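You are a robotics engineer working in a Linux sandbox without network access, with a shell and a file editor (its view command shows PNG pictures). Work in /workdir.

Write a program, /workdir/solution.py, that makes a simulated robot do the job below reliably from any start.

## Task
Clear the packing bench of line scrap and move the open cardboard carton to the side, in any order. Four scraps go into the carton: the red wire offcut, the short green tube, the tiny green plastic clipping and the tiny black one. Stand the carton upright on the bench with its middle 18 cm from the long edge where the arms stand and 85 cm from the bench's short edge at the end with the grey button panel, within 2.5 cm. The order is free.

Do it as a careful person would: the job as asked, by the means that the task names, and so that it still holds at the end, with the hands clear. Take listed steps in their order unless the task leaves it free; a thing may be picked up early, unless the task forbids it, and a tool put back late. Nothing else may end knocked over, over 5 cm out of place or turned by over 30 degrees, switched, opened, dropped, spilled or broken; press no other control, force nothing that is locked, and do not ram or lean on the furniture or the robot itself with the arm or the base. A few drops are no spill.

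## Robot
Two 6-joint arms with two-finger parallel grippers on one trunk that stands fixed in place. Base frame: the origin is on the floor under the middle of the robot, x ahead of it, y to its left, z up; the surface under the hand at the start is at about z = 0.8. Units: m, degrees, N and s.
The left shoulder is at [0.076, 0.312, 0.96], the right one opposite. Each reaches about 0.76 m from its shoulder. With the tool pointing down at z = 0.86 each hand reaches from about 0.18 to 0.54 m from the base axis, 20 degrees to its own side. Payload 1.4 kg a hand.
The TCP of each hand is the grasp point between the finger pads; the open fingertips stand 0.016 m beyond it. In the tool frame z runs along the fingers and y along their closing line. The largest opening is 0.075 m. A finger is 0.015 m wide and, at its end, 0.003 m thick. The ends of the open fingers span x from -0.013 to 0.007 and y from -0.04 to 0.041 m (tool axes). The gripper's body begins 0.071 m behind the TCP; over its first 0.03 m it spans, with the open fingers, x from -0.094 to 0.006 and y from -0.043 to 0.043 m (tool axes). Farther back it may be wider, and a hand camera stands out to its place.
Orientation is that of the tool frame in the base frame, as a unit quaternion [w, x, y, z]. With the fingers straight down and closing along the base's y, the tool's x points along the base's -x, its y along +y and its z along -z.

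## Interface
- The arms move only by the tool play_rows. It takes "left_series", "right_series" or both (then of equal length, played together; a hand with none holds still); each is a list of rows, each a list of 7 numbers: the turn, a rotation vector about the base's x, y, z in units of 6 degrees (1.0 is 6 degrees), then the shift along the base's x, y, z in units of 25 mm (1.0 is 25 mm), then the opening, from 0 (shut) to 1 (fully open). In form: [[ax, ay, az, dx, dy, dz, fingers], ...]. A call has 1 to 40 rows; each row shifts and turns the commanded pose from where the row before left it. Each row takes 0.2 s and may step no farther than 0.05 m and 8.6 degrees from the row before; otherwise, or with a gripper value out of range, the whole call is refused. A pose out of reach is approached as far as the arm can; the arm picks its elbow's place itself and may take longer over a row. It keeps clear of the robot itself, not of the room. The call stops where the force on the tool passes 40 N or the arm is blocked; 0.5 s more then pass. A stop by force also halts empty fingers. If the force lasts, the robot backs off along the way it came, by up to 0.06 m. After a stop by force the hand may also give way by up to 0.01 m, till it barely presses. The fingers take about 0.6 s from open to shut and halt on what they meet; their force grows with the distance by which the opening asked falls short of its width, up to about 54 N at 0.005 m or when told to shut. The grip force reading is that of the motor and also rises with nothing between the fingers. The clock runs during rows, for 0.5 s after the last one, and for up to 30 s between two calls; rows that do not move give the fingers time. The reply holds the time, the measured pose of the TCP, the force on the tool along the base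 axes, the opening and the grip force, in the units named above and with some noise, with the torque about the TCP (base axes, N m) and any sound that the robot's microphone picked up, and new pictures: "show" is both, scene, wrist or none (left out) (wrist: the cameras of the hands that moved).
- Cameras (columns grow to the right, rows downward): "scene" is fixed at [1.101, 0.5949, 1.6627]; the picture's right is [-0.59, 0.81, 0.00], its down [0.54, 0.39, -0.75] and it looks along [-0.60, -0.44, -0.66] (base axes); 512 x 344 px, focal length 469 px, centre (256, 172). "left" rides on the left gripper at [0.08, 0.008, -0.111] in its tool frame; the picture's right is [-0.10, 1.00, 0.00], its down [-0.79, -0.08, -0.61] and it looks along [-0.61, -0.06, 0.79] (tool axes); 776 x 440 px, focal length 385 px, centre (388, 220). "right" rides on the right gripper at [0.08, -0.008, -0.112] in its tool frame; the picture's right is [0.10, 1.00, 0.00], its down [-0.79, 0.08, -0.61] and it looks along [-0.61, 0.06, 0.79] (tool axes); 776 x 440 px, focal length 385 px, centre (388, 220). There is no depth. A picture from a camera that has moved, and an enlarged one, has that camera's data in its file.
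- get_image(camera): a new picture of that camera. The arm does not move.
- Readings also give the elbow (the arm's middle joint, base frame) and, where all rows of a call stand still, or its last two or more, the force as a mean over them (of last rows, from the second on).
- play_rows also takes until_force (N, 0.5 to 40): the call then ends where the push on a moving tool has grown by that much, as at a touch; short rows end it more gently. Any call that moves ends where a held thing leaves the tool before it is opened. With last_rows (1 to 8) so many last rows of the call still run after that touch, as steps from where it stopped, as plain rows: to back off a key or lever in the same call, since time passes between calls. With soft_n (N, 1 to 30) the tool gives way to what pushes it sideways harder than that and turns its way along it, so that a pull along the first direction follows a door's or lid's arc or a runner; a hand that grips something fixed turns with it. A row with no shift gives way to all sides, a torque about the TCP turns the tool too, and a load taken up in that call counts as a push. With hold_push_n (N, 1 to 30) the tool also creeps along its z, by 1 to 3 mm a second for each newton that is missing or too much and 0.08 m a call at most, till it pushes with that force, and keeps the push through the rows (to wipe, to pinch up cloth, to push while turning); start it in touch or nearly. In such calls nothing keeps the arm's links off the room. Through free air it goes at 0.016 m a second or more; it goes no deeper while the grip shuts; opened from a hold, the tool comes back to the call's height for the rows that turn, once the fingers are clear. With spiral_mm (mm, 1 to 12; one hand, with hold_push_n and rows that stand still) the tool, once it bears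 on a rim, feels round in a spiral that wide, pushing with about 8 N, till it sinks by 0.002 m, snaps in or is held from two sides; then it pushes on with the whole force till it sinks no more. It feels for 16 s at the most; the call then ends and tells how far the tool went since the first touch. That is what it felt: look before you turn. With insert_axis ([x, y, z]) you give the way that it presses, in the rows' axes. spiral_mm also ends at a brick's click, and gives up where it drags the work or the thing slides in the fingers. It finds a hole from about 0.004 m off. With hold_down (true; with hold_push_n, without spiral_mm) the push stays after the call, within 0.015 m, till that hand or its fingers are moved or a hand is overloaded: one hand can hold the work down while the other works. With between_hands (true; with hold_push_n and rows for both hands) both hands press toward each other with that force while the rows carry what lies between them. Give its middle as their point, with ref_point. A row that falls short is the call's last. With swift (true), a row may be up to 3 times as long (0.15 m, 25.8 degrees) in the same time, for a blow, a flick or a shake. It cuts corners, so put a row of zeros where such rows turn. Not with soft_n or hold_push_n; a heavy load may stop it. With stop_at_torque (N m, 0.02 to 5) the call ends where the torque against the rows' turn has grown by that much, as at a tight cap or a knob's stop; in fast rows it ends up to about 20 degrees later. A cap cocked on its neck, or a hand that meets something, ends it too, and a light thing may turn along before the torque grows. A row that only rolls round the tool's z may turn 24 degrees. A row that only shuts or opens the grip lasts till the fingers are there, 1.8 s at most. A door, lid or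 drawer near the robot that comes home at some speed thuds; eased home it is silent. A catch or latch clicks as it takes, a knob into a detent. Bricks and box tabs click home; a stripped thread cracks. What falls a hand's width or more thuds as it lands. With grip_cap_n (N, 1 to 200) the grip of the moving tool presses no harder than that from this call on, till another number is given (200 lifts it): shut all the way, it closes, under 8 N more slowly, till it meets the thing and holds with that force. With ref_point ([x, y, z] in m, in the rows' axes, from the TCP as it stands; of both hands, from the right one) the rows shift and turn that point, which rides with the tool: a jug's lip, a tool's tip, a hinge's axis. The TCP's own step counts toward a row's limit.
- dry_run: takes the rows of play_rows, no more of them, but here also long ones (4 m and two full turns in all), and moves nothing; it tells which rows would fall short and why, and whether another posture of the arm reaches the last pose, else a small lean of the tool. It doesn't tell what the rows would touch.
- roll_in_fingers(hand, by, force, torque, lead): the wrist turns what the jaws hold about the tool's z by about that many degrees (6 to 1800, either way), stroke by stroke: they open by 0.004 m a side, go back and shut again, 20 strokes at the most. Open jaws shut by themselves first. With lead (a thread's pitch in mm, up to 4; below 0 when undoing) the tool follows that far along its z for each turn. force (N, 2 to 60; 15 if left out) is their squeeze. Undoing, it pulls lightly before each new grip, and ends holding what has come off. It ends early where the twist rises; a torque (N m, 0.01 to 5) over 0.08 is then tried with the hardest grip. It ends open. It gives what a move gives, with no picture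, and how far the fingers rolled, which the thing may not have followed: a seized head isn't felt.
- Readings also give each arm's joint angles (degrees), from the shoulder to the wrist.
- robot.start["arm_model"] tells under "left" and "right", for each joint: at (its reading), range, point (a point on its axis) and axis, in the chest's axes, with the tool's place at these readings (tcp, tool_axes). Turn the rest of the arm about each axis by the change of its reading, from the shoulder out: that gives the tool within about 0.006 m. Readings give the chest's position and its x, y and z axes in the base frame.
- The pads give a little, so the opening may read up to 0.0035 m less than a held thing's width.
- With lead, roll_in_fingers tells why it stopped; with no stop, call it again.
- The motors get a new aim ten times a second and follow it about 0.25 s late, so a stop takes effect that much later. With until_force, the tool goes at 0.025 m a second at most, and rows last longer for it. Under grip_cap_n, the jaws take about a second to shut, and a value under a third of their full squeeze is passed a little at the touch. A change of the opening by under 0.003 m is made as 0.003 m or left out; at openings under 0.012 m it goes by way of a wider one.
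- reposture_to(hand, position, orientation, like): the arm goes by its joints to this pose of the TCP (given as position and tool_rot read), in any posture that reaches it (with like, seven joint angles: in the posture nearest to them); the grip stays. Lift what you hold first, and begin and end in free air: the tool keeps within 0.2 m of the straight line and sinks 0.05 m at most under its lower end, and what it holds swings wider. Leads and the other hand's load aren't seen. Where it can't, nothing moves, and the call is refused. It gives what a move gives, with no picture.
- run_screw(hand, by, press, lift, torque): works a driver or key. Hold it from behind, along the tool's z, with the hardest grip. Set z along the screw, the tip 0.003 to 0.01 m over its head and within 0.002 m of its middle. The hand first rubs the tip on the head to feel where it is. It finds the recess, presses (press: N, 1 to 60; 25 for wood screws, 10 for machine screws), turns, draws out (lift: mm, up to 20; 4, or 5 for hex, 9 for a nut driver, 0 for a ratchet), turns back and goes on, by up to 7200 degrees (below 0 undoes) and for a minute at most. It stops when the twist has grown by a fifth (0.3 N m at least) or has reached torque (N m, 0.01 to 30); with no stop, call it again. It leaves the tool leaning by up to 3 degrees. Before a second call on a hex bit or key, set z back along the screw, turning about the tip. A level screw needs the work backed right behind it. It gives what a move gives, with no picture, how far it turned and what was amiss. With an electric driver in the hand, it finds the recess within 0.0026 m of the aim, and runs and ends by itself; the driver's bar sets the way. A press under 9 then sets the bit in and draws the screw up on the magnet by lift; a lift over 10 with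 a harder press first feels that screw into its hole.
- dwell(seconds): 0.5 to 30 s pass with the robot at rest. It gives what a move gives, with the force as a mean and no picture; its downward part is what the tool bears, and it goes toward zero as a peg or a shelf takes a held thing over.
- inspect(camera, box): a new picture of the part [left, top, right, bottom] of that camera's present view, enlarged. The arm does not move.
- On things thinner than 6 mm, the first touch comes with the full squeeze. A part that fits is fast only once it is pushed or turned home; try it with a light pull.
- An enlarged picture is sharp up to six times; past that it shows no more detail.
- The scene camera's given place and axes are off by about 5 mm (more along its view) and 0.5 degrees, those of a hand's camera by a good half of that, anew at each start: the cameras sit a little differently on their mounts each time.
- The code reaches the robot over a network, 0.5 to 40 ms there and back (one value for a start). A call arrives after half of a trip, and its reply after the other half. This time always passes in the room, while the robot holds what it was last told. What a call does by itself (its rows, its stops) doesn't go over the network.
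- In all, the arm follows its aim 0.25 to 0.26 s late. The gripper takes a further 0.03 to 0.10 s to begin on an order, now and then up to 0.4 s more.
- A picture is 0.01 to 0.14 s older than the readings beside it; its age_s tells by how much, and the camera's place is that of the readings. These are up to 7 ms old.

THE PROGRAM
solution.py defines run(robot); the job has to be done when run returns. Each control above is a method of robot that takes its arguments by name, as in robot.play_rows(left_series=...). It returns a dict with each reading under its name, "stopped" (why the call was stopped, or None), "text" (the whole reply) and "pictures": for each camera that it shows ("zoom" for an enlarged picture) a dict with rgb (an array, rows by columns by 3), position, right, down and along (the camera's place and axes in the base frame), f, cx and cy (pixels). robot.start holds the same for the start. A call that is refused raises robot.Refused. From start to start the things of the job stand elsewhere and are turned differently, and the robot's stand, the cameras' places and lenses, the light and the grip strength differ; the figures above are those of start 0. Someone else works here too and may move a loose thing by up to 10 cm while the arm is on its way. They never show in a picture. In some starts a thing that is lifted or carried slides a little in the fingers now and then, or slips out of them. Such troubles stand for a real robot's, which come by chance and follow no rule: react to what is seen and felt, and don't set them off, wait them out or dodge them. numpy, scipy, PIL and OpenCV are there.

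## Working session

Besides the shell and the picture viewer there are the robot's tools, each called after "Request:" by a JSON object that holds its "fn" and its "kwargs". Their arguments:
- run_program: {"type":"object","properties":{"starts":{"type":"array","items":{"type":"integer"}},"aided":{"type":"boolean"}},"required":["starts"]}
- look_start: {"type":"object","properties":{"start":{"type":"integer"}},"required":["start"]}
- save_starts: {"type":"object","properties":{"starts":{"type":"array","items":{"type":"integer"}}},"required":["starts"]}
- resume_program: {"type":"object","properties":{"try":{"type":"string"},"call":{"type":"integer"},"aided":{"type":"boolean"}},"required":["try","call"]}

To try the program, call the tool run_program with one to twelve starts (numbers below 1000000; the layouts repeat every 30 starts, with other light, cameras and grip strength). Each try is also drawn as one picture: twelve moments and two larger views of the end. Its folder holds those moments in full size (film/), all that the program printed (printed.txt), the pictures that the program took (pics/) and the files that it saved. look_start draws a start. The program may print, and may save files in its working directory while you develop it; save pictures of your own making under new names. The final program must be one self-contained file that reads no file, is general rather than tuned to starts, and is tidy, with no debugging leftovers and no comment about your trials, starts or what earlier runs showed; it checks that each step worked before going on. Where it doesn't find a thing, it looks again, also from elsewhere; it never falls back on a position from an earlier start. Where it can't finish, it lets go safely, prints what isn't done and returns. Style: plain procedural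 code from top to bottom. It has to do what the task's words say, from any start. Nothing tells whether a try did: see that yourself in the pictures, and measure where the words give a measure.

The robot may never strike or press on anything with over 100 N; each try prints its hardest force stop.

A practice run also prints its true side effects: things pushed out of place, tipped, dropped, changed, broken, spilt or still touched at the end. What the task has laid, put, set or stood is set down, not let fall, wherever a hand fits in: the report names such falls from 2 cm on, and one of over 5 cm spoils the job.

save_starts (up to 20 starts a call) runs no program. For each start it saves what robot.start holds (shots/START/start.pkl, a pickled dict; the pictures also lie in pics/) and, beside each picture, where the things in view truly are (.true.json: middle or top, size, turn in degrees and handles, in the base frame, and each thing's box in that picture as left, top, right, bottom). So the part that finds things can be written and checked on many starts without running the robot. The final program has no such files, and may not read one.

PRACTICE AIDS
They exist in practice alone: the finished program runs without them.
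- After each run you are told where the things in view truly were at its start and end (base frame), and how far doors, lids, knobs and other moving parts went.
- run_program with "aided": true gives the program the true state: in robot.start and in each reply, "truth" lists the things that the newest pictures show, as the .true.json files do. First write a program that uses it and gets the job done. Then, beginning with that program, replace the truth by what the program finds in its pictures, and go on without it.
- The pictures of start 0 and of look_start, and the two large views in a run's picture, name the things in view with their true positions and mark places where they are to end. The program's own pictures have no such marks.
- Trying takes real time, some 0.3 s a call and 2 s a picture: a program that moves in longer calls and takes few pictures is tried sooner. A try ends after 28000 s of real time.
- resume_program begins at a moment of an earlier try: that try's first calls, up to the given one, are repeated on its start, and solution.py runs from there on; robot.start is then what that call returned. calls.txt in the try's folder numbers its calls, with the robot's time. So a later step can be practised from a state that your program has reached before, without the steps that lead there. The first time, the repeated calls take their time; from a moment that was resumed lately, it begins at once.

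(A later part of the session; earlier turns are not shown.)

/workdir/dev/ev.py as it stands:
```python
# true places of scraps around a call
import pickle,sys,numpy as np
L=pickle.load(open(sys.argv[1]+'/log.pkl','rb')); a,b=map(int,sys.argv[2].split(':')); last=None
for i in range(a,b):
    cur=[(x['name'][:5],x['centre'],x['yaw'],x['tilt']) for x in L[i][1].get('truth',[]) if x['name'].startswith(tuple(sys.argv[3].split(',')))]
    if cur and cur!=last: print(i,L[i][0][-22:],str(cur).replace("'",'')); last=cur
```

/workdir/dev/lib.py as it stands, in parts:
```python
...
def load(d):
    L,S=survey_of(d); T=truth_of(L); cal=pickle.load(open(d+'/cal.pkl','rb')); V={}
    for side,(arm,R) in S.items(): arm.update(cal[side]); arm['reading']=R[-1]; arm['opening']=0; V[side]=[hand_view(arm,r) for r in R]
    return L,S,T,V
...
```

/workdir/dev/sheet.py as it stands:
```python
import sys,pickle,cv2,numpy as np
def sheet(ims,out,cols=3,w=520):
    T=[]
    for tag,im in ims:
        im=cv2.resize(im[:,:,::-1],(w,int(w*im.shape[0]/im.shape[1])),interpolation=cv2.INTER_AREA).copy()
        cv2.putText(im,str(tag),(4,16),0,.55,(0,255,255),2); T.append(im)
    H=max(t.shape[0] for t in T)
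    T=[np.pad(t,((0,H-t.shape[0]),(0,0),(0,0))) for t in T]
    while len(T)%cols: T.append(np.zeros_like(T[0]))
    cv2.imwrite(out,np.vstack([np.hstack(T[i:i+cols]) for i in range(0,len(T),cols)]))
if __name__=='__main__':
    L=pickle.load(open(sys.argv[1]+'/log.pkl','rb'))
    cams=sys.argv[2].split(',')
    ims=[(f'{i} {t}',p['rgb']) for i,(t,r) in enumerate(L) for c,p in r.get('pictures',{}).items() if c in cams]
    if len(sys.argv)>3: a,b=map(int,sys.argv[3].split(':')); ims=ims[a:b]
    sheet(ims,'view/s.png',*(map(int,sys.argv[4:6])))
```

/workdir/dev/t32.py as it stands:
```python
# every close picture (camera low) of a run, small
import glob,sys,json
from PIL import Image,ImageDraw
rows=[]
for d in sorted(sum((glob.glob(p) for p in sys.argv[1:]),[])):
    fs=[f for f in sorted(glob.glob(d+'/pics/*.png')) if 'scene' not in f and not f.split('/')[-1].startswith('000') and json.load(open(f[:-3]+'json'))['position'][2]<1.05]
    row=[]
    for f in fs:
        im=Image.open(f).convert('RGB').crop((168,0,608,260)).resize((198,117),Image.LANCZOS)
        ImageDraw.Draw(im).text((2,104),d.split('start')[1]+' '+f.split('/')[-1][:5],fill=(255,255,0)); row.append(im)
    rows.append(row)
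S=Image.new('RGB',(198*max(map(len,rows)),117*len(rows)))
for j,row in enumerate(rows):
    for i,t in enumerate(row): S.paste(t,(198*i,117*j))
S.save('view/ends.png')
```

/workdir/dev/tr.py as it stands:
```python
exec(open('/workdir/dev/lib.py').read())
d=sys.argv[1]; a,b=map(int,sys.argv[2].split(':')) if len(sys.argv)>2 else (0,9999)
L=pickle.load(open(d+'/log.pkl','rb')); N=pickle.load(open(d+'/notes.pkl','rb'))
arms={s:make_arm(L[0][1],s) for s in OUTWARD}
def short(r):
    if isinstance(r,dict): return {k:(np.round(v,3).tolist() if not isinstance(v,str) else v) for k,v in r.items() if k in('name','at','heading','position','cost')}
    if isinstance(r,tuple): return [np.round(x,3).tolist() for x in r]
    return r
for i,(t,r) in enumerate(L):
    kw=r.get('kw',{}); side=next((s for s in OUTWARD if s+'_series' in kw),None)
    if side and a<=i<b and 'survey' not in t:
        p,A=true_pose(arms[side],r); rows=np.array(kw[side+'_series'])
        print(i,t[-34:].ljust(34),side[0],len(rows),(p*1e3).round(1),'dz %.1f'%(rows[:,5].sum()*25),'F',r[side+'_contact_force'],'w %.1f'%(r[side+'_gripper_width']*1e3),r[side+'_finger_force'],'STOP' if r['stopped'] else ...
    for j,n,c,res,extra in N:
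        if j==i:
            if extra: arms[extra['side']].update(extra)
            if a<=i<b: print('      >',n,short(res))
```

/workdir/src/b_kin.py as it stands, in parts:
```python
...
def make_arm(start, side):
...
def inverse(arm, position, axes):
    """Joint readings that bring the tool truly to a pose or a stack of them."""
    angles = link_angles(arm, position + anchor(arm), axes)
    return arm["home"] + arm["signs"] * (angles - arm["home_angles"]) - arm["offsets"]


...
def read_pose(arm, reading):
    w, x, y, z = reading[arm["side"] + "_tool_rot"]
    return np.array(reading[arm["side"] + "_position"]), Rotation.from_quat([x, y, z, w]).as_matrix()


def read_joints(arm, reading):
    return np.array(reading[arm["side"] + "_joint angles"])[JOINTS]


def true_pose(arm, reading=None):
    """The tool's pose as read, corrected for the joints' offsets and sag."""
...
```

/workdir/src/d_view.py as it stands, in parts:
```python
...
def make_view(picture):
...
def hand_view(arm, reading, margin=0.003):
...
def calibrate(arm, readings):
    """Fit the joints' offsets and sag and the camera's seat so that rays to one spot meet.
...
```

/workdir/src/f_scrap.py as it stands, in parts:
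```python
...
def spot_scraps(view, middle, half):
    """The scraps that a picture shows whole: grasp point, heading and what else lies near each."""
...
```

View /workdir/view/s.png

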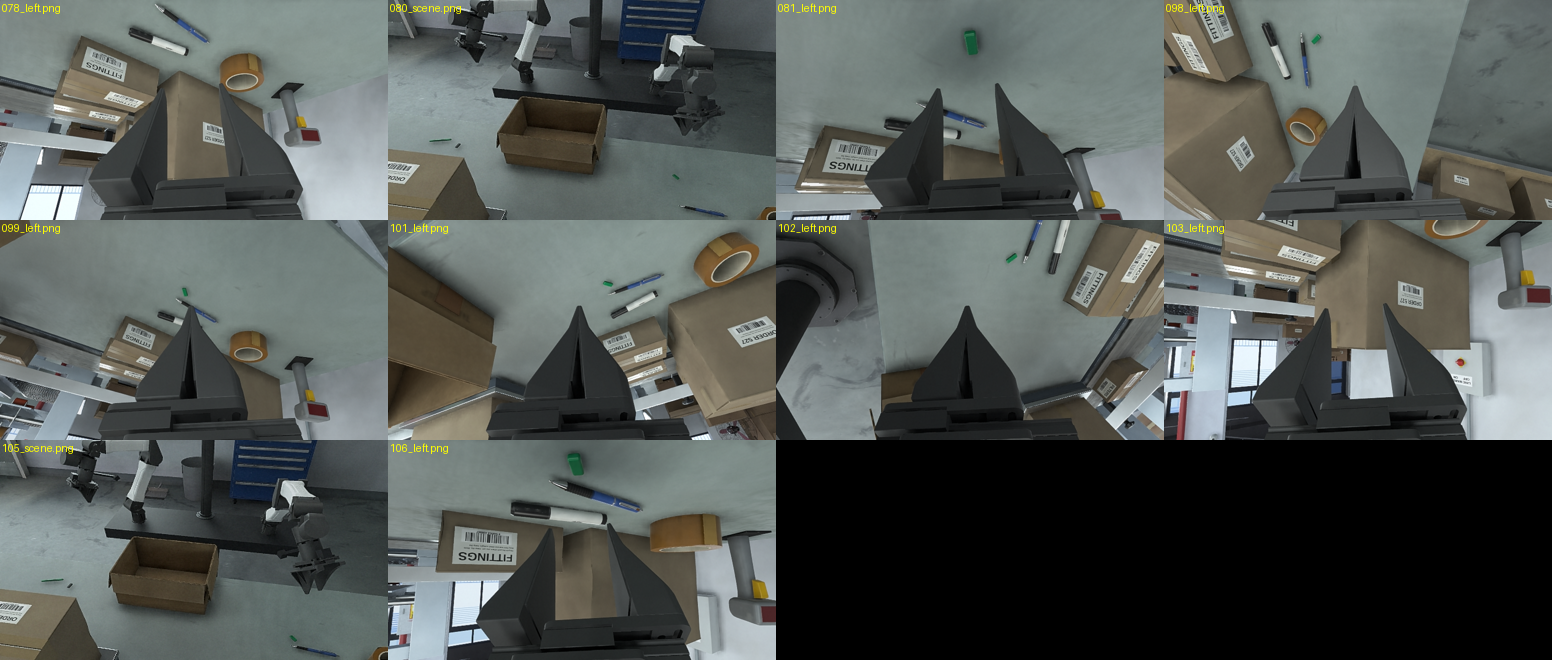

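Request:
{"fn": "run_program", "kwargs": {"starts": [3021,3053,3085,3116,3148,3179,3182,3237,3264,3289,3312,3334], "aided": false}}

```text
start 3021: the program ran to its end; ended at 378 s after 185 calls; force stops 0; side effects: none; picture: runs/018_start3021/film.png
truly, at the start (base frame, m): red wire offcut middle [0.346, 0.548, 0.804], turned 9.0 degrees; open cardboard box middle [0.403, 0.207, 0.89], turned -90.0 degrees; plastic clipping middle [0.48, 0.549, 0.803], turned -47.0 degrees; packing bench top [0.68, 0.075, 0.8], turned -90.0 degrees; green tube offcut middle [0.437, -0.42, 0.804], turned 33.0 degrees; plastic clipping middle [0.575, -0.319, 0.803], turned -144.0 degrees; tare key middle [0.695, -0.325, 0.85], slid to -0.0 (shut 0.0, open 0.002); pen middle [0.58, 0.55, 0.805], turned -96.0 degrees; shipping label middle [0.59, -0.59, 0.801], turned -85.0 degrees; packing tape roll middle [0.61, 0.75, 0.824], turned -90.0 degrees; marker pen middle [0.65, 0.53, 0.809], turned -82.0 degrees; shipping label middle [0.68, -0.58, 0.801], turned -94.0 degrees
truly, at the end (base frame, m): red wire offcut middle [0.424, -0.097, 0.81], turned -80.0 degrees; open cardboard box middle [0.445, -0.101, 0.89], turned -90.0 degrees; plastic clipping middle [0.481, -0.109, 0.809], turned -65.0 degrees; packing bench top [0.68, 0.075, 0.8], turned -90.0 degrees; green tube offcut middle [0.447, -0.068, 0.81], turned 59.0 degrees; plastic clipping middle [0.485, -0.151, 0.809], turned 122.0 degrees
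truly, parts that move: tare key slides from 0 (shut) to 2 (open) mm: -0 at the start, -0 to -0 on the way, -0 at the end; barcode scanner trigger turns from 0 (shut) to 12 (open) degrees: -0 at the start, -0 to -0 on the way, -0 at the end
Done: the four scraps lie in the carton, and the carton stands at its place.

start 3053: the program ran to its end; ended at 344 s after 174 calls; force stops 0; side effects: none; picture: runs/018_start3053/film.png
truly, at the start (base frame, m): red wire offcut middle [0.543, 0.509, 0.804], turned -76.0 degrees; open cardboard box middle [0.521, 0.059, 0.89], turned -90.0 degrees; plastic clipping middle [0.417, 0.375, 0.803], turned -118.0 degrees; green tube offcut middle [0.505, -0.408, 0.804], turned -96.0 degrees; plastic clipping middle [0.526, -0.528, 0.803], turned -76.0 degrees; pen middle [0.63, 0.5, 0.805], turned -96.0 degrees; packing tape roll middle [0.66, 0.7, 0.824], turned -90.0 degrees; marker pen middle [0.7, 0.48, 0.809], turned -82.0 degrees; shipping label middle [0.64, -0.64, 0.801], turned -85.0 degrees
truly, at the end (base frame, m): red wire offcut middle [0.477, -0.131, 0.81], turned -114.0 degrees; open cardboard box middle [0.496, -0.156, 0.89], turned -90.0 degrees; plastic clipping middle [0.502, -0.186, 0.809], turned 112.0 degrees; plastic clipping middle [0.503, -0.126, 0.809], turned 64.0 degrees
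truly, parts that move: barcode scanner trigger turns from 0 (shut) to 12 (open) degrees: -0 at the start, -0 to -0 on the way, -0 at the end; tare key slides from 0 (shut) to 2 (open) mm: -0 at the start, -0 to -0 on the way, -0 at the end
Done: the four scraps lie in the carton, and the carton stands at its place.

start 3085: the program ran to its end; ended at 767 s after 342 calls; force stops 1, the hardest at 40 N; side effects: none; picture: runs/018_start3085/film.png
truly, at the start (base frame, m): red wire offcut middle [0.375, 0.52, 0.804], turned 29.0 degrees; open cardboard box middle [0.499, 0.186, 0.89], turned -90.0 degrees; plastic clipping middle [0.498, 0.485, 0.803], turned -30.0 degrees; packing bench top [0.73, 0.125, 0.8], turned -90.0 degrees; green tube offcut middle [0.49, -0.364, 0.804], turned -96.0 degrees; shipping label middle [0.64, -0.54, 0.801], turned -85.0 degrees; shipping label middle [0.73, -0.53, 0.801], turned -94.0 degrees
truly, at the end (base frame, m): red wire offcut middle [0.474, -0.051, 0.81], turned -79.0 degrees; open cardboard box middle [0.493, -0.055, 0.89], turned -89.0 degrees; packing bench top [0.73, 0.125, 0.8], turned -90.0 degrees
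truly, parts that move: tare key slides from 0 (shut) to 2 (open) mm: -0 at the start, -0 to -0 on the way, -0 at the end
Done: the four scraps lie in the carton, and the carton stands at its place.

start 3116: the program ran to its end; ended at 344 s after 171 calls; force stops 0; side effects: none; picture: runs/018_start3116/film.png
truly, at the start (base frame, m): red wire offcut middle [0.437, 0.475, 0.804], turned -141.0 degrees; open cardboard box middle [0.519, 0.008, 0.89], turned -90.0 degrees; plastic clipping middle [0.506, 0.308, 0.803], turned -92.0 degrees; packing bench top [0.68, 0.025, 0.8], turned -90.0 degrees; green tube offcut middle [0.51, -0.476, 0.804], turned 46.0 degrees; plastic clipping middle [0.362, -0.38, 0.803], turned -113.0 degrees; pen middle [0.58, 0.5, 0.805], turned -96.0 degrees; marker pen middle [0.65, 0.48, 0.809], turned -82.0 degrees; shipping label middle [0.59, -0.64, 0.801], turned -85.0 degrees; shipping label middle [0.68, -0.63, 0.801], turned -94.0 degrees; small cardboard box middle [0.82, 0.43, 0.845], turned -93.0 degrees
truly, at the end (base frame, m): red wire offcut middle [0.481, -0.179, 0.81], turned 83.0 degrees; open cardboard box middle [0.448, -0.156, 0.89], turned -90.0 degrees; plastic clipping middle [0.457, -0.155, 0.809], turned -57.0 degrees; packing bench top [0.68, 0.025, 0.8], turned -90.0 degrees
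truly, parts that move: barcode scanner trigger turns from 0 (shut) to 12 (open) degrees: -0 at the start, -0 to -0 on the way, -0 at the end; tare key slides from 0 (shut) to 2 (open) mm: -0 at the start, -0 to -0 on the way, -0 at the end
Done: the four scraps lie in the carton, and the carton stands at its place.

start 3148: the program ran to its end; ended at 327 s after 164 calls; force stops 0; side effects: none; picture: runs/018_start3148/film.png
truly, at the start (base frame, m): red wire offcut middle [0.485, 0.293, 0.804], turned 158.0 degrees; open cardboard box middle [0.464, 0.003, 0.89], turned -90.0 degrees; plastic clipping middle [0.633, 0.318, 0.803], turned -54.0 degrees; packing bench top [0.73, 0.025, 0.8], turned -90.0 degrees; green tube offcut middle [0.398, -0.434, 0.804], turned 87.0 degrees; plastic clipping middle [0.509, -0.458, 0.803], turned -44.0 degrees; pen middle [0.63, 0.5, 0.805], turned -96.0 degrees; marker pen middle [0.7, 0.48, 0.809], turned -82.0 degrees; packing tape roll middle [0.66, 0.7, 0.824], turned -90.0 degrees; shipping label middle [0.64, -0.64, 0.801], turned -85.0 degrees
truly, at the end (base frame, m): red wire offcut middle [0.494, -0.155, 0.81], turned 120.0 degrees; open cardboard box middle [0.498, -0.15, 0.89], turned -90.0 degrees; plastic clipping middle [0.535, -0.121, 0.809], turned 55.0 degrees; packing bench top [0.73, 0.025, 0.8], turned -90.0 degrees; green tube offcut middle [0.472, -0.145, 0.815], turned -101.0 degrees
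truly, parts that move: barcode scanner trigger turns from 0 (shut) to 12 (open) degrees: -0 at the start, -0 to -0 on the way, -0 at the end; tare key slides from 0 (shut) to 2 (open) mm: -0 at the start, -0 to -0 on the way, -0 at the end
Done: the four scraps lie in the carton, and the carton stands at its place.

start 3179: the program ran to its end; ended at 340 s after 168 calls; force stops 0; side effects: none; picture: runs/018_start3179/film.png
truly, at the start (base frame, m): red wire offcut middle [0.502, 0.533, 0.804], turned -46.0 degrees; open cardboard box middle [0.483, 0.131, 0.89], turned -90.0 degrees; packing bench top [0.73, 0.075, 0.8], turned -90.0 degrees; green tube offcut middle [0.354, -0.445, 0.804], turned -150.0 degrees; pen middle [0.63, 0.55, 0.805], turned -96.0 degrees; shipping label middle [0.64, -0.59, 0.801], turned -85.0 degrees; marker pen middle [0.7, 0.53, 0.809], turned -82.0 degrees; packing tape roll middle [0.66, 0.75, 0.824], turned -90.0 degrees; shipping label middle [0.73, -0.58, 0.801], turned -94.0 degrees
truly, at the end (base frame, m): red wire offcut middle [0.502, -0.101, 0.81], turned -63.0 degrees; open cardboard box middle [0.492, -0.104, 0.89], turned -90.0 degrees; plastic clipping middle [0.464, -0.131, 0.809], turned 102.0 degrees; packing bench top [0.73, 0.075, 0.8], turned -90.0 degrees
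truly, parts that move: barcode scanner trigger turns from 0 (shut) to 12 (open) degrees: -0 at the start, -0 to -0 on the way, -0 at the end; tare key slides from 0 (shut) to 2 (open) mm: -0 at the start, -0 to -0 on the way, -0 at the end
Done: the four scraps lie in the carton, and the carton stands at its place.

start 3182: the program ran to its end; ended at 334 s after 165 calls; force stops 0; side effects: none; picture: runs/018_start3182/film.png
truly, at the start (base frame, m): red wire offcut middle [0.579, 0.513, 0.804], turned 86.0 degrees; open cardboard box middle [0.55, 0.038, 0.89], turned -90.0 degrees; plastic clipping middle [0.588, 0.376, 0.803], turned -106.0 degrees; green tube offcut middle [0.624, -0.506, 0.804], turned 63.0 degrees; plastic clipping middle [0.567, -0.544, 0.803], turned 100.0 degrees; pen middle [0.73, 0.5, 0.805], turned -96.0 degrees; marker pen middle [0.8, 0.48, 0.809], turned -82.0 degrees
truly, at the end (base frame, m): red wire offcut middle [0.648, -0.172, 0.81], turned -68.0 degrees; open cardboard box middle [0.605, -0.152, 0.89], turned -90.0 degrees; plastic clipping middle [0.609, -0.209, 0.809], turned 112.0 degrees; green tube offcut middle [0.613, -0.094, 0.81], turned 89.0 degrees
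truly, parts that move: tare key slides from 0 (shut) to 2 (open) mm: -0 at the start, -0 to -0 on the way, -0 at the end
Done: the four scraps lie in the carton, and the carton stands at its place.

start 3237: the simulator could not run this start; take another

start 3264: the program ran to its end; ended at 316 s after 159 calls; force stops 0; side effects: none; picture: runs/018_start3264/film.png
truly, at the start (base frame, m): red wire offcut middle [0.425, 0.472, 0.804], turned -53.0 degrees; open cardboard box middle [0.459, 0.08, 0.89], turned -90.0 degrees; plastic clipping middle [0.677, 0.386, 0.803], turned -174.0 degrees; packing bench top [0.73, 0.025, 0.8], turned -90.0 degrees; green tube offcut middle [0.539, -0.447, 0.804], turned -169.0 degrees; plastic clipping middle [0.471, -0.462, 0.803], turned -32.0 degrees; pen middle [0.63, 0.5, 0.805], turned -96.0 degrees; marker pen middle [0.7, 0.48, 0.809], turned -82.0 degrees; packing tape roll middle [0.66, 0.7, 0.824], turned -90.0 degrees; shipping label middle [0.64, -0.64, 0.801], turned -85.0 degrees
truly, at the end (base frame, m): red wire offcut middle [0.457, -0.148, 0.81], turned 65.0 degrees; open cardboard box middle [0.493, -0.155, 0.89], turned -90.0 degrees; plastic clipping middle [0.496, -0.18, 0.809], turned 111.0 degrees; packing bench top [0.73, 0.025, 0.8], turned -90.0 degrees
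truly, parts that move: barcode scanner trigger turns from 0 (shut) to 12 (open) degrees: -0 at the start, -0 to -0 on the way, -0 at the end; tare key slides from 0 (shut) to 2 (open) mm: -0 at the start, -0 to -0 on the way, -0 at the end
Done: the four scraps lie in the carton, and the carton stands at its place.

start 3289: the program ran to its end; ended at 402 s after 205 calls; force stops 0; side effects: none; picture: runs/018_start3289/film.png
truly, at the start (base frame, m): red wire offcut middle [0.445, 0.459, 0.804], turned -136.0 degrees; open cardboard box middle [0.419, 0.021, 0.89], turned -90.0 degrees; plastic clipping middle [0.462, 0.318, 0.803], turned 77.0 degrees; packing bench top [0.73, 0.025, 0.8], turned -90.0 degrees; green tube offcut middle [0.421, -0.5, 0.804], turned 91.0 degrees; plastic clipping middle [0.615, -0.5, 0.803], turned -122.0 degrees; pen middle [0.63, 0.5, 0.805], turned -96.0 degrees; marker pen middle [0.7, 0.48, 0.809], turned -82.0 degrees; packing tape roll middle [0.66, 0.7, 0.824], turned -90.0 degrees; shipping label middle [0.64, -0.64, 0.801], turned -85.0 degrees
truly, at the end (base frame, m): red wire offcut middle [0.493, -0.186, 0.81], turned 102.0 degrees; open cardboard box middle [0.491, -0.156, 0.89], turned -90.0 degrees; plastic clipping middle [0.533, -0.157, 0.809], turned 63.0 degrees; packing bench top [0.73, 0.025, 0.8], turned -90.0 degrees; green tube offcut middle [0.46, -0.151, 0.81], turned -98.0 degrees
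truly, parts that move: barcode scanner trigger turns from 0 (shut) to 12 (open) degrees: -0 at the start, -0 to -0 on the way, -0 at the end; tare key slides from 0 (shut) to 2 (open) mm: -0 at the start, -0 to -0 on the way, -0 at the end
Done: the four scraps lie in the carton, and the carton stands at its place.

start 3312: the program ran to its end; ended at 348 s after 171 calls; force stops 0; side effects: none; picture: runs/018_start3312/film.png
truly, at the start (base frame, m): red wire offcut middle [0.504, 0.264, 0.804], turned -115.0 degrees; open cardboard box middle [0.571, -0.016, 0.89], turned -90.0 degrees; plastic clipping middle [0.502, 0.411, 0.803], turned 37.0 degrees; packing bench top [0.73, -0.025, 0.8], turned -90.0 degrees; green tube offcut middle [0.511, -0.454, 0.804], turned 110.0 degrees; pen middle [0.63, 0.45, 0.805], turned -96.0 degrees; marker pen middle [0.7, 0.43, 0.809], turned -82.0 degrees
truly, at the end (base frame, m): red wire offcut middle [0.512, -0.238, 0.81], turned -81.0 degrees; open cardboard box middle [0.493, -0.21, 0.89], turned -90.0 degrees; plastic clipping middle [0.536, -0.212, 0.809], turned -74.0 degrees; packing bench top [0.73, -0.025, 0.8], turned -90.0 degrees
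truly, parts that move: barcode scanner trigger turns from 0 (shut) to 12 (open) degrees: -0 at the start, -0 to -0 on the way, -0 at the end; tare key slides from 0 (shut) to 2 (open) mm: -0 at the start, -0 to -0 on the way, -0 at the end
Done: the four scraps lie in the carton, and the carton stands at its place.

start 3334: the program ran to its end; ended at 344 s after 165 calls; force stops 0; side effects: none; picture: runs/018_start3334/film.png
truly, at the start (base frame, m): red wire offcut middle [0.397, 0.414, 0.804], turned -29.0 degrees; open cardboard box middle [0.611, 0.209, 0.89], turned -90.0 degrees; plastic clipping middle [0.524, 0.488, 0.803], turned -38.0 degrees; packing bench top [0.73, 0.075, 0.8], turned -90.0 degrees; green tube offcut middle [0.38, -0.309, 0.804], turned -16.0 degrees; pen middle [0.63, 0.55, 0.805], turned -96.0 degrees; shipping label middle [0.64, -0.59, 0.801], turned -85.0 degrees; packing tape roll middle [0.66, 0.75, 0.824], turned -90.0 degrees; marker pen middle [0.7, 0.53, 0.809], turned -82.0 degrees; shipping label middle [0.73, -0.58, 0.801], turned -94.0 degrees
truly, at the end (base frame, m): red wire offcut middle [0.512, -0.124, 0.81], turned -82.0 degrees; open cardboard box middle [0.498, -0.1, 0.89], turned -90.0 degrees; plastic clipping middle [0.537, -0.074, 0.809], turned 60.0 degrees; packing bench top [0.73, 0.075, 0.8], turned -90.0 degrees; green tube offcut middle [0.473, -0.099, 0.81], turned 76.0 degrees; plastic clipping middle [0.539, -0.129, 0.809], turned -60.0 degrees
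truly, parts that move: barcode scanner trigger turns from 0 (shut) to 12 (open) degrees: -0 at the start, -0 to -0 on the way, -0 at the end; tare key slides from 0 (shut) to 2 (open) mm: -0 at the start, -0 to -0 on the way, -0 at the end
Done: the four scraps lie in the carton, and the carton stands at its place.
```

```bash
cd /workdir; python3 dev/t32.py runs/018_start3085 runs/018_start3289; grep -v "play_rows$\|get_image$" runs/018_start3085/calls.txt; python3 - <<'EOF'
import glob,json
for f in sorted(glob.glob('/workdir/runs/018_start3085/pics/*.json')):
    j=json.load(open(f)); n=f.split('/')[-1][:5]
    if int(n[:3])>40 and 'position' in j and n[4]!='s': print(n,[round(v,2) for v in j['position']],end='; ') if j['position'][2]<1.06 else print(n,end='; ')
    elif int(n[:3])>40: print(n,end='; ')
EOF
```

```text
041_r; 042_r; 044_s; 045_l; 047_s; 048_l [0.3, 0.46, 0.96]; 061_l; 063_s; 075_l [0.45, 0.28, 0.96]; 078_l; 080_s; 081_l [0.41, 0.54, 0.96]; 096_l; 097_s; 109_l [0.48, 0.26, 0.94]; 111_l; 113_s; 121_l; 122_l; 123_s; 125_r; 126_s; 127_r [0.49, -0.46, 0.96]; 140_r; 141_s; 155_r [0.49, -0.13, 0.93]; 158_r; 160_r; 161_r; 162_r; 163_r; 164_r; 166_r; 167_r; 169_l; 170_l; 172_l; 173_l; 174_l; 175_l; 176_l; 177_l; 178_l; 180_l; 181_l; 182_l; 183_l; 184_r; 185_r; 187_r; 188_r; 189_r; 190_r; 191_r; 192_r; 193_r; 194_r; 196_r; 197_r; 198_r; 199_r; 200_s; 201_r [0.47, -0.34, 0.92]; 211_r; 213_r; 214_r; 215_r; 216_r; 217_s; 218_r [0.48, -0.36, 0.93]; 228_r; 229_r; 231_r; 232_r; 233_r; 234_s; 235_r [0.51, -0.33, 0.92]; 245_r; 246_r; 247_r; 249_r; 250_r; 251_s; 252_r [0.52, -0.33, 0.92]; 262_r; 263_r; 264_r; 266_r; 267_r; 268_s; 269_r [0.53, -0.33, 0.93]; 280_r; 281_r; 282_s; 284_s; 285_r; 286_r; 287_r; 288_r; 289_r; 290_s; 291_r [0.52, -0.34, 0.92]; 305_r; 306_r; 308_r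; 309_r; 311_l; 312_l; 313_l; 314_l; 315_l; 316_l; 317_l; 318_l; 319_l; 321_l; 322_l; 323_l; 324_l; 325_r; 326_r; 327_r; 328_r; 329_r; 330_r; 331_r; 332_r; 333_r; 335_r; 336_r; 337_r; 338_r; 339_r; 340_s; 341_r [0.57, -0.53, 0.95]; 344_r; 345_r; 346_r; 347_r; 348_r; 349_s; 350_r [0.57, -0.3, 0.92]; 364_r; 365_s; 376_r [0.46, -0.11, 0.92]; 378_r; 379_r; 380_s; 382_s; 
```

View /workdir/view/ends.png

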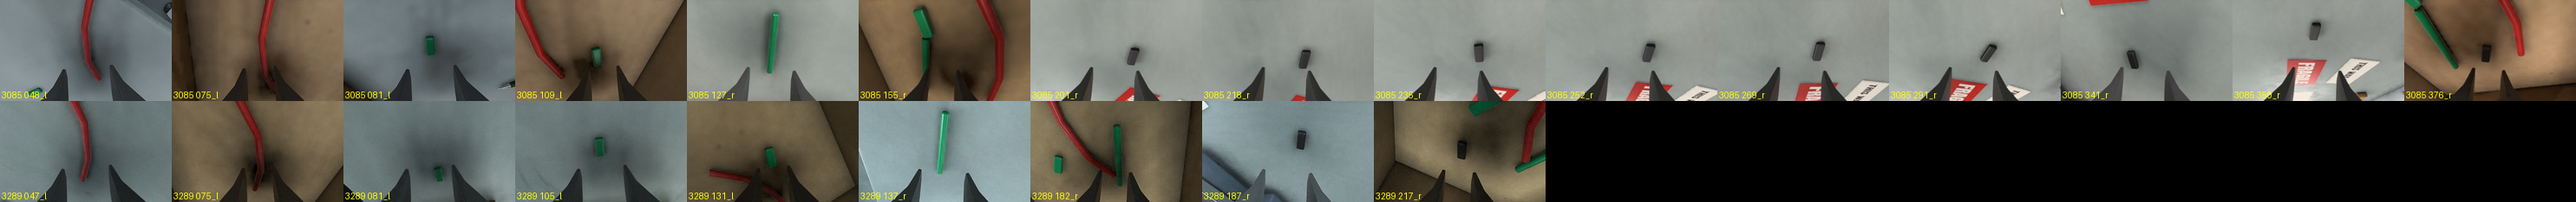

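View /workdir/runs/018_start3085/film.png

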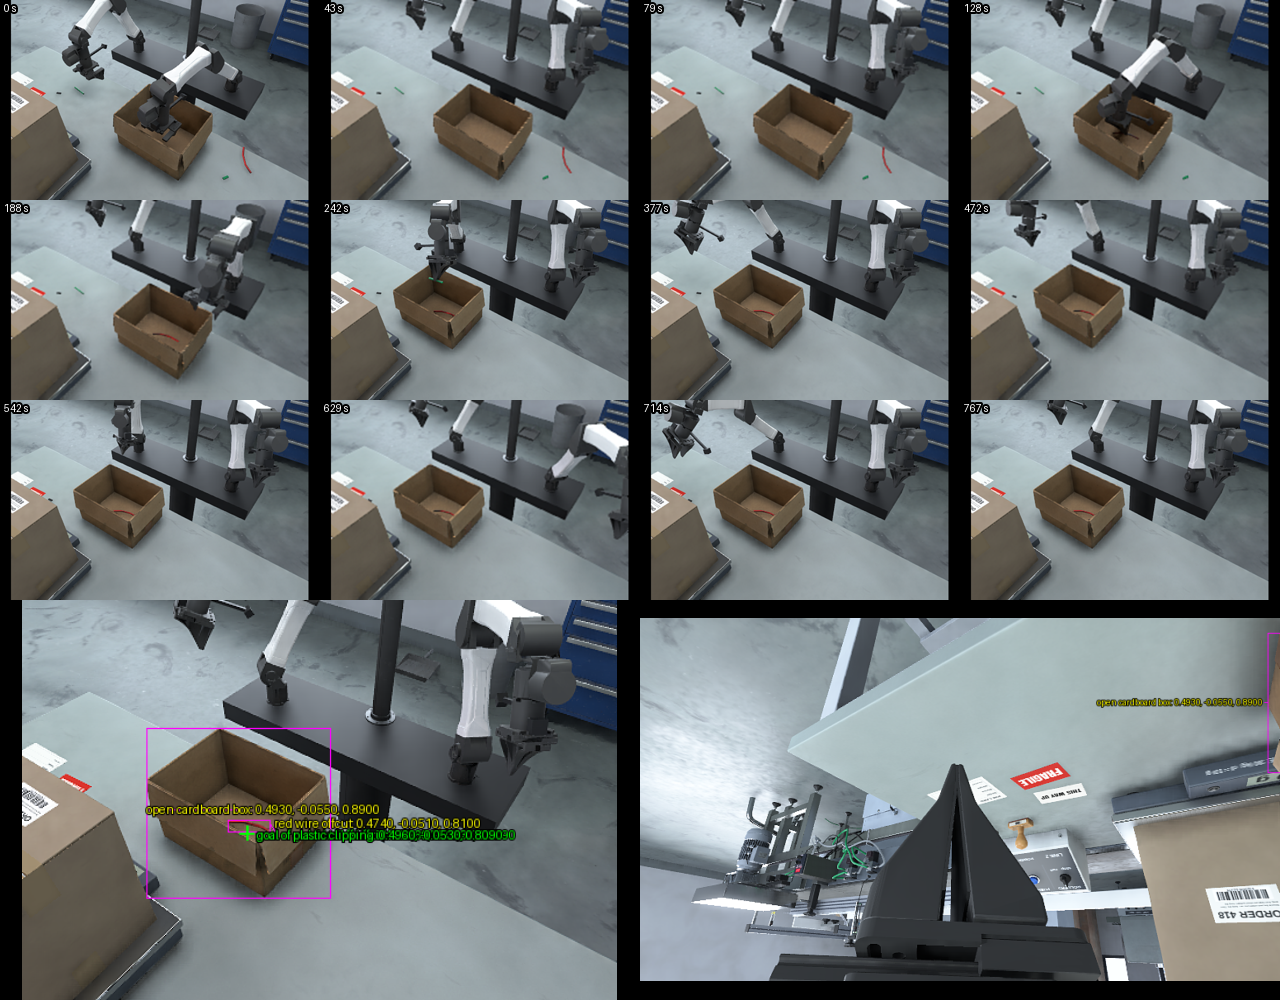

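```bash
cd /workdir && cp final.py final_v1.py && cat src/*.py dev/harness.py > solution.py
```

```text
(no output)
```

Request:
{"fn": "run_program", "kwargs": {"starts": [3085,3289], "aided": true}}

```text
start 3085: the program ran to its end; ended at 362 s after 186 calls; force stops 0; side effects: none; picture: runs/019_start3085/film.png
truly, at the start (base frame, m): red wire offcut middle [0.375, 0.52, 0.804], turned 29.0 degrees; open cardboard box middle [0.499, 0.186, 0.89], turned -90.0 degrees; plastic clipping middle [0.498, 0.485, 0.803], turned -30.0 degrees; packing bench top [0.73, 0.125, 0.8], turned -90.0 degrees; green tube offcut middle [0.49, -0.364, 0.804], turned -96.0 degrees; shipping label middle [0.64, -0.54, 0.801], turned -85.0 degrees; shipping label middle [0.73, -0.53, 0.801], turned -94.0 degrees
truly, at the end (base frame, m): red wire offcut middle [0.471, -0.049, 0.81], turned -78.0 degrees; open cardboard box middle [0.489, -0.052, 0.89], turned -89.0 degrees; plastic clipping middle [0.533, -0.087, 0.809], turned -74.0 degrees; packing bench top [0.73, 0.125, 0.8], turned -90.0 degrees
truly, parts that move: tare key slides from 0 (shut) to 2 (open) mm: -0 at the start, -0 to -0 on the way, -0 at the end
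Done: the four scraps lie in the carton, and the carton stands at its place.

start 3289: the program ran to its end; ended at 326 s after 163 calls; force stops 0; side effects: none; picture: runs/019_start3289/film.png
truly, at the start (base frame, m): red wire offcut middle [0.445, 0.459, 0.804], turned -136.0 degrees; open cardboard box middle [0.419, 0.021, 0.89], turned -90.0 degrees; plastic clipping middle [0.462, 0.318, 0.803], turned 77.0 degrees; packing bench top [0.73, 0.025, 0.8], turned -90.0 degrees; green tube offcut middle [0.421, -0.5, 0.804], turned 91.0 degrees; plastic clipping middle [0.615, -0.5, 0.803], turned -122.0 degrees; pen middle [0.63, 0.5, 0.805], turned -96.0 degrees; marker pen middle [0.7, 0.48, 0.809], turned -82.0 degrees; packing tape roll middle [0.66, 0.7, 0.824], turned -90.0 degrees; shipping label middle [0.64, -0.64, 0.801], turned -85.0 degrees
truly, at the end (base frame, m): red wire offcut middle [0.5, -0.174, 0.81], turned 97.0 degrees; open cardboard box middle [0.499, -0.152, 0.89], turned -90.0 degrees; plastic clipping middle [0.543, -0.123, 0.809], turned -120.0 degrees; packing bench top [0.73, 0.025, 0.8], turned -90.0 degrees; green tube offcut middle [0.471, -0.15, 0.81], turned -98.0 degrees; plastic clipping middle [0.538, -0.174, 0.809], turned 128.0 degrees
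truly, parts that move: barcode scanner trigger turns from 0 (shut) to 12 (open) degrees: -0 at the start, -0 to -0 on the way, -0 at the end; tare key slides from 0 (shut) to 2 (open) mm: -0 at the start, -0 to -0 on the way, -0 at the end
Done: the four scraps lie in the carton, and the carton stands at its place.
```

```bash
cd /workdir && python3 dev/chk.py 'runs/019*'; cat > dev/rebuild.py <<'EOF'
# readings rebuilt from the saved pictures of a run without a log; ref is a logged run of the same start
from PIL import Image
def rebuild(d, ref, side, numbers):
    L=pickle.load(open(ref+'/log.pkl','rb')); arm=make_arm(L[0][1],side)
    r0=[r for t,r in L[1:] if side in r.get('pictures',{})][3]
    p,A=read_pose(arm,r0); v=make_view(r0['pictures'][side]); at=(v['position']-p)@A; M=A.T@v['axes']
    R=[]
    for f in sorted(glob.glob(f'{d}/pics/*_{side}.json')):
        if int(f.split('/')[-1][:3]) not in numbers: continue
        j=json.load(open(f)); j['rgb']=np.array(Image.open(f[:-4]+'png').convert('RGB')); v=make_view(j)
        A=v['axes']@M.T; p=v['position']-A@at; q=inverse(arm,p,A); x,y,z,w=Rotation.from_matrix(A).as_quat()
        R.append({side+'_position':p,side+'_tool_rot':[w,x,y,z],side+'_joint angles':np.insert(q,2,0),side+'_gripper_width':0.0,'pictures':{side:j}})
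    return arm,R
EOF
cat > dev/t33.py <<'EOF'
exec(open('/workdir/dev/lib.py').read()); exec(open('/workdir/dev/rebuild.py').read())
d,ref='runs/018_start3085','runs/019_start3085'
for j,n,c,r,e in pickle.load(open(ref+'/notes.pkl','rb')):
    if e and e['side']=='right': print('ref',r,e['offsets'].round(1),e['sag'].round(1),(e['mount']*[1e3,1e3,1e3,1,1,1]).round(1))
print(sorted(f.split('/')[-1][:5] for f in glob.glob(d+'/pics/0[0-4]*.png')))
for nums in (range(20,43),range(184,199),range(325,339)):
    arm,R=rebuild(d,ref,'right',nums); n=calibrate(arm,R)
    print(len(R),n,arm['offsets'].round(1),arm['sag'].round(1),(arm['mount']*[1e3,1e3,1e3,1,1,1]).round(1))
EOF
python3 dev/t33.py
```

```text
019_start3085 cal [314, 976] slides 1 grips [6.6, 0.9, 8.8, 6.6, 9.0] F 10 82:agree-True
019_start3289 cal [325, 417] slides 1 grips [6.7, 9.0, 6.6, 9.0] F 16 
ref 976 [ 0.   0.2  0.1  3.1 -1.4  2.7] [0.  1.3 4.  1.5 0.6 0. ] [ 0.1 -0.1 -1.2  0.1  0.2  0.2]
['000_l', '000_r', '000_s', '004_s', '006_l', '008_l', '009_l', '010_l', '012_l', '013_l', '015_l', '016_l', '017_l', '019_l', '020_l', '022_l', '023_l', '025_r', '026_r', '028_r', '029_r', '030_r', '032_r', '033_r', '035_r', '036_r', '038_r', '039_r', '041_r', '042_r', '044_s', '045_l', '047_s', '048_l']
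13 995 [ 0.   0.2  0.1  3.1 -1.4  2.7] [0.  1.2 2.6 1.2 0.5 0. ] [ 1.7  0.8 -0.8  0.   0.1  0.1]
13 740 [ 0.   0.3  0.3  2.7 -1.3  2.8] [ 0.   1.1  4.1  0.1 -0.2  0. ] [ 0.9 -0.8  0.5  0.1  0.2  0.2]
13 774 [ 0.   0.1  0.2  3.2 -1.3  2.9] [ 0.   1.5  2.5 -0.4  0.3  0. ] [-1.7  0.1 -0.1  0.2  0.2  0.1]
```

```bash
cd /workdir && cat > dev/t34.py <<'EOF'
exec(open('/workdir/dev/lib.py').read()); exec(open('/workdir/dev/rebuild.py').read())
d,ref='runs/018_start3085','runs/019_start3085'
arm,R=rebuild(d,ref,'right',range(184,199)); calibrate(arm,R)
for k in (127,201,218,235,252,269,291,341,350):
    _,(r,)=rebuild(d,ref,'right',[k]); r['right_gripper_width']=0.042
    p,A=true_pose(arm,r); v=hand_view(arm,r)
    S=spot_scraps(v,p[:2],0.1)
    print(k,(p*1e3).round(),'z',A[:,2].round(2),'y',A[:,1].round(2),'q',read_joints(arm,r).round(),[(s['name'],(s['at']*1e3).round(),round(s['heading'])) for s in S])
for nums in (range(20,43),range(184,199),range(211,217),range(228,234),range(245,251),range(325,339)):
    _,R=rebuild(d,ref,'right',nums)
    S=[s for r in R for s in spot_scraps(hand_view(arm,r),np.array([.55,-.45]),0.2) if s['name']=='black clipping']
    print(nums,[((s['at']*1e3).round().tolist(),round(s['weight'],2)) for s in S])
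EOF
python3 dev/t34.py; sed -n '165,200p' runs/018_start3085/calls.txt | cut -d' ' -f1,2 | paste -sd';'; python3 dev/tr.py runs/019_start3085 62:80 | sed 's/  */ /g'; python3 dev/ev.py runs/019_start3085 62:85 plas
```

```text
127 [ 488. -365.  861.] z [ 0.03  0.17 -0.99] y [-0.99  0.11 -0.01] q [ -6.  35.  83.  57.  82. -93.] [('green tube', array([ 491., -365.]), 84)]
201 [ 544. -437.  843.] z [ 0.17 -0.29 -0.94] y [0.88 0.47 0.02] q [-14.  46.  70.  46. 105.  43.] [('black clipping', array([ 562., -432.]), 117)]
218 [ 551. -439.  842.] z [ 0.17 -0.11 -0.98] y [0.88 0.47 0.1 ] q [-18.  52.  59.  54.  94.  41.] []
235 [ 554. -435.  841.] z [ 0.08 -0.33 -0.94] y [0.98 0.22 0.01] q [-14.  51.  60.  55. 109.  59.] [('black clipping', array([ 572., -428.]), 117)]
252 [ 574. -436.  840.] z [ 0.18 -0.3  -0.94] y [0.96 0.28 0.09] q [-14.  51.  61.  49. 106.  56.] [('black clipping', array([ 593., -428.]), 106)]
269 [ 587. -435.  842.] z [ 0.22 -0.22 -0.95] y [0.97 0.19 0.18] q [-15.  53.  58.  49. 100.  61.] [('black clipping', array([ 608., -427.]), 100)]
291 [ 600. -432.  842.] z [ 0.31 -0.23 -0.92] y [0.87 0.45 0.17] q [-14.  53.  59.  44. 100.  46.] [('black clipping', array([ 618., -425.]), 102)]
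341 [ 600. -436.  844.] z [ 0.27  0.13 -0.95] y [-0.96  0.16 -0.25] q [-13.  53.  58.  51.  80. -96.] []
350 [ 622. -423.  864.] z [ 0.24 -0.47 -0.85] y [0.96 0.22 0.15] q [ -8.  57.  47.  52. 117.  64.] [('black clipping', array([ 625., -423.]), 98)]
range(20, 43) [([563.0, -437.0], np.float64(1.0)), ([562.0, -430.0], np.float64(0.83)), ([563.0, -432.0], np.float64(0.64)), ([561.0, -440.0], np.float64(0.51)), ([723.0, -505.0], np.float64(0.07)), ([562.0, -439.0], np.float64(0.77)), ([562.0, -437.0], np.float64(0.95))]
range(184, 199) [([562.0, -435.0], np.float64(0.99)), ([561.0, -430.0], np.float64(0.83)), ([562.0, -432.0], np.float64(0.63)), ([719.0, -504.0], np.float64(0.1)), ([560.0, -440.0], np.float64(0.37)), ([561.0, -439.0], np.float64(0.57)), ([561.0, -436.0], np.float64(0.95))]
range(211, 217) [([572.0, -431.0], np.float64(0.83)), ([725.0, -500.0], np.float64(0.04)), ([571.0, -431.0], np.float64(0.98)), ([571.0, -436.0], np.float64(0.96)), ([723.0, -505.0], np.float64(0.07)), ([573.0, -433.0], np.float64(0.89))]
range(228, 234) [([572.0, -429.0], np.float64(0.79)), ([572.0, -431.0], np.float64(1.0)), ([571.0, -436.0], np.float64(0.89)), ([723.0, -505.0], np.float64(0.07)), ([573.0, -433.0], np.float64(0.91)), ([726.0, -503.0], np.float64(0.05))]
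range(245, 251) [([593.0, -432.0], np.float64(0.88)), ([725.0, -501.0], np.float64(0.03)), ([594.0, -431.0], np.float64(0.99)), ([594.0, -433.0], np.float64(0.92)), ([725.0, -501.0], np.float64(0.06)), ([594.0, -435.0], np.float64(0.92))]
range(325, 339) [([623.0, -426.0], np.float64(0.69)), ([623.0, -423.0], np.float64(0.96)), ([621.0, -431.0], np.float64(0.46)), ([621.0, -430.0], np.float64(0.45)), ([622.0, -427.0], np.float64(0.54))]
165 366.9;166 376.7;167 376.7;168 380.0;169 381.9;170 382.7;171 383.4;172 384.2;173 386.9;174 387.7;175 389.2;176 392.8;177 395.1;178 397.5;179 400.2;180 402.8;181 405.6;182 411.3;183 411.4;184 414.6;185 416.6;186 417.4;187 418.1;188 418.9;189 421.4;190 422.1;191 423.7;192 427.2;193 429.6;194 431.9;195 434.7;196 437.3;197 440.0;198 446.3;199 446.3;200 449.6
62 _job/pack_scrap/put_in_carton/move l 13 [ 452.8 191.7 1054.4] dz 194.8 F [2.1, 0.1, -0.5] w 25.7 0.0 
 > choose_place [0.503 0.186 0.333]
 > plan_grasp {'position': [0.496, 0.486, 0.817], 'cost': 0.012}
63 pack_scrap/pick_up/come_above/move l 11 [ 474.7 474.8 1063. ] dz 0.1 F [-5.0, -2.2, -3.0] w 41.8 0.2 
 > fit_carton [ 0.503 0.187 -0. ]
 > same_pose True
65 do_job/pack_scrap/pick_up/move l 13 [497.4 485.3 864. ] dz -201.9 F [0.4, -0.5, 1.9] w 41.8 0.1 
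 > sight_close {'at': [0.499, 0.485], 'heading': 151.52}
66 pack_scrap/pick_up/touch_down/move l 9 [499. 486.2 831.5] dz -32.5 F [0.6, 0.6, 1.6] w 41.8 0.0 
67 _job/pack_scrap/pick_up/touch_down l 1 [497.2 485.8 827.7] dz -3.0 F [3.1, 0.6, 0.9] w 41.8 0.0 
68 _job/pack_scrap/pick_up/touch_down l 1 [498.4 486.2 827.1] dz -3.0 F [-0.7, -0.2, 1.6] w 41.8 0.0 
69 _job/pack_scrap/pick_up/touch_down l 1 [497.3 486. 823.4] dz -3.0 F [0.8, 0.1, 1.1] w 41.8 0.0 
70 _job/pack_scrap/pick_up/touch_down l 1 [497.1 486.4 820.1] dz -3.0 F [-0.5, -0.8, 1.2] w 41.8 0.0 
71 _job/pack_scrap/pick_up/touch_down l 1 [497.6 486.5 817.1] dz -3.0 F [-0.3, 0.0, 2.1] w 41.8 0.0 
72 _job/pack_scrap/pick_up/touch_down l 1 [497.9 485.9 816.5] dz -3.0 F [2.2, 0.0, 3.8] w 41.8 0.1 
73 _job/pack_scrap/pick_up/touch_down l 1 [497.8 486.4 816.5] dz -3.0 F [3.6, 1.6, 5.6] w 41.8 0.3 
74 _job/pack_scrap/pick_up/touch_down l 1 [498. 486. 816.4] dz -3.0 F [3.5, 1.5, 5.0] w 41.8 1.1 
75 job/pack_scrap/pick_up/set_fingers l 4 [496. 483. 815.8] dz 0.0 F [3.0, 0.5, 7.2] w 0.9 1.7 
76 do_job/pack_scrap/pick_up/let_go l 1 [496.1 482.7 816.1] dz 5.0 F [-3.3, -0.8, 4.6] w 0.9 2.0 
77 k_scrap/pick_up/let_go/set_fingers l 4 [499. 486.1 816.6] dz 0.0 F [-4.0, -2.4, 2.7] w 25.7 0.0 
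78 ictures/make_ready/lift_clear/move l 15 [ 480.1 476.8 1052.7] dz 253.4 F [4.7, 1.9, 2.5] w 25.7 0.0 
79 h_scrap/look_at/take_pictures/move l 21 [ 429. 396.3 1059.3] dz 0.8 F [3.8, 0.9, 2.9] w 0.0 47.1 
62 rap/put_in_carton/move [(plast, [0.498, 0.485, 0.803], -30.0, 0), (plast, [0.566, -0.436, 0.803], -64.0, 0)]
66 ick_up/touch_down/move [(plast, [0.561, 0.442, 0.803], -41.0, 0), (plast, [0.566, -0.436, 0.803], -64.0, 0)]
```

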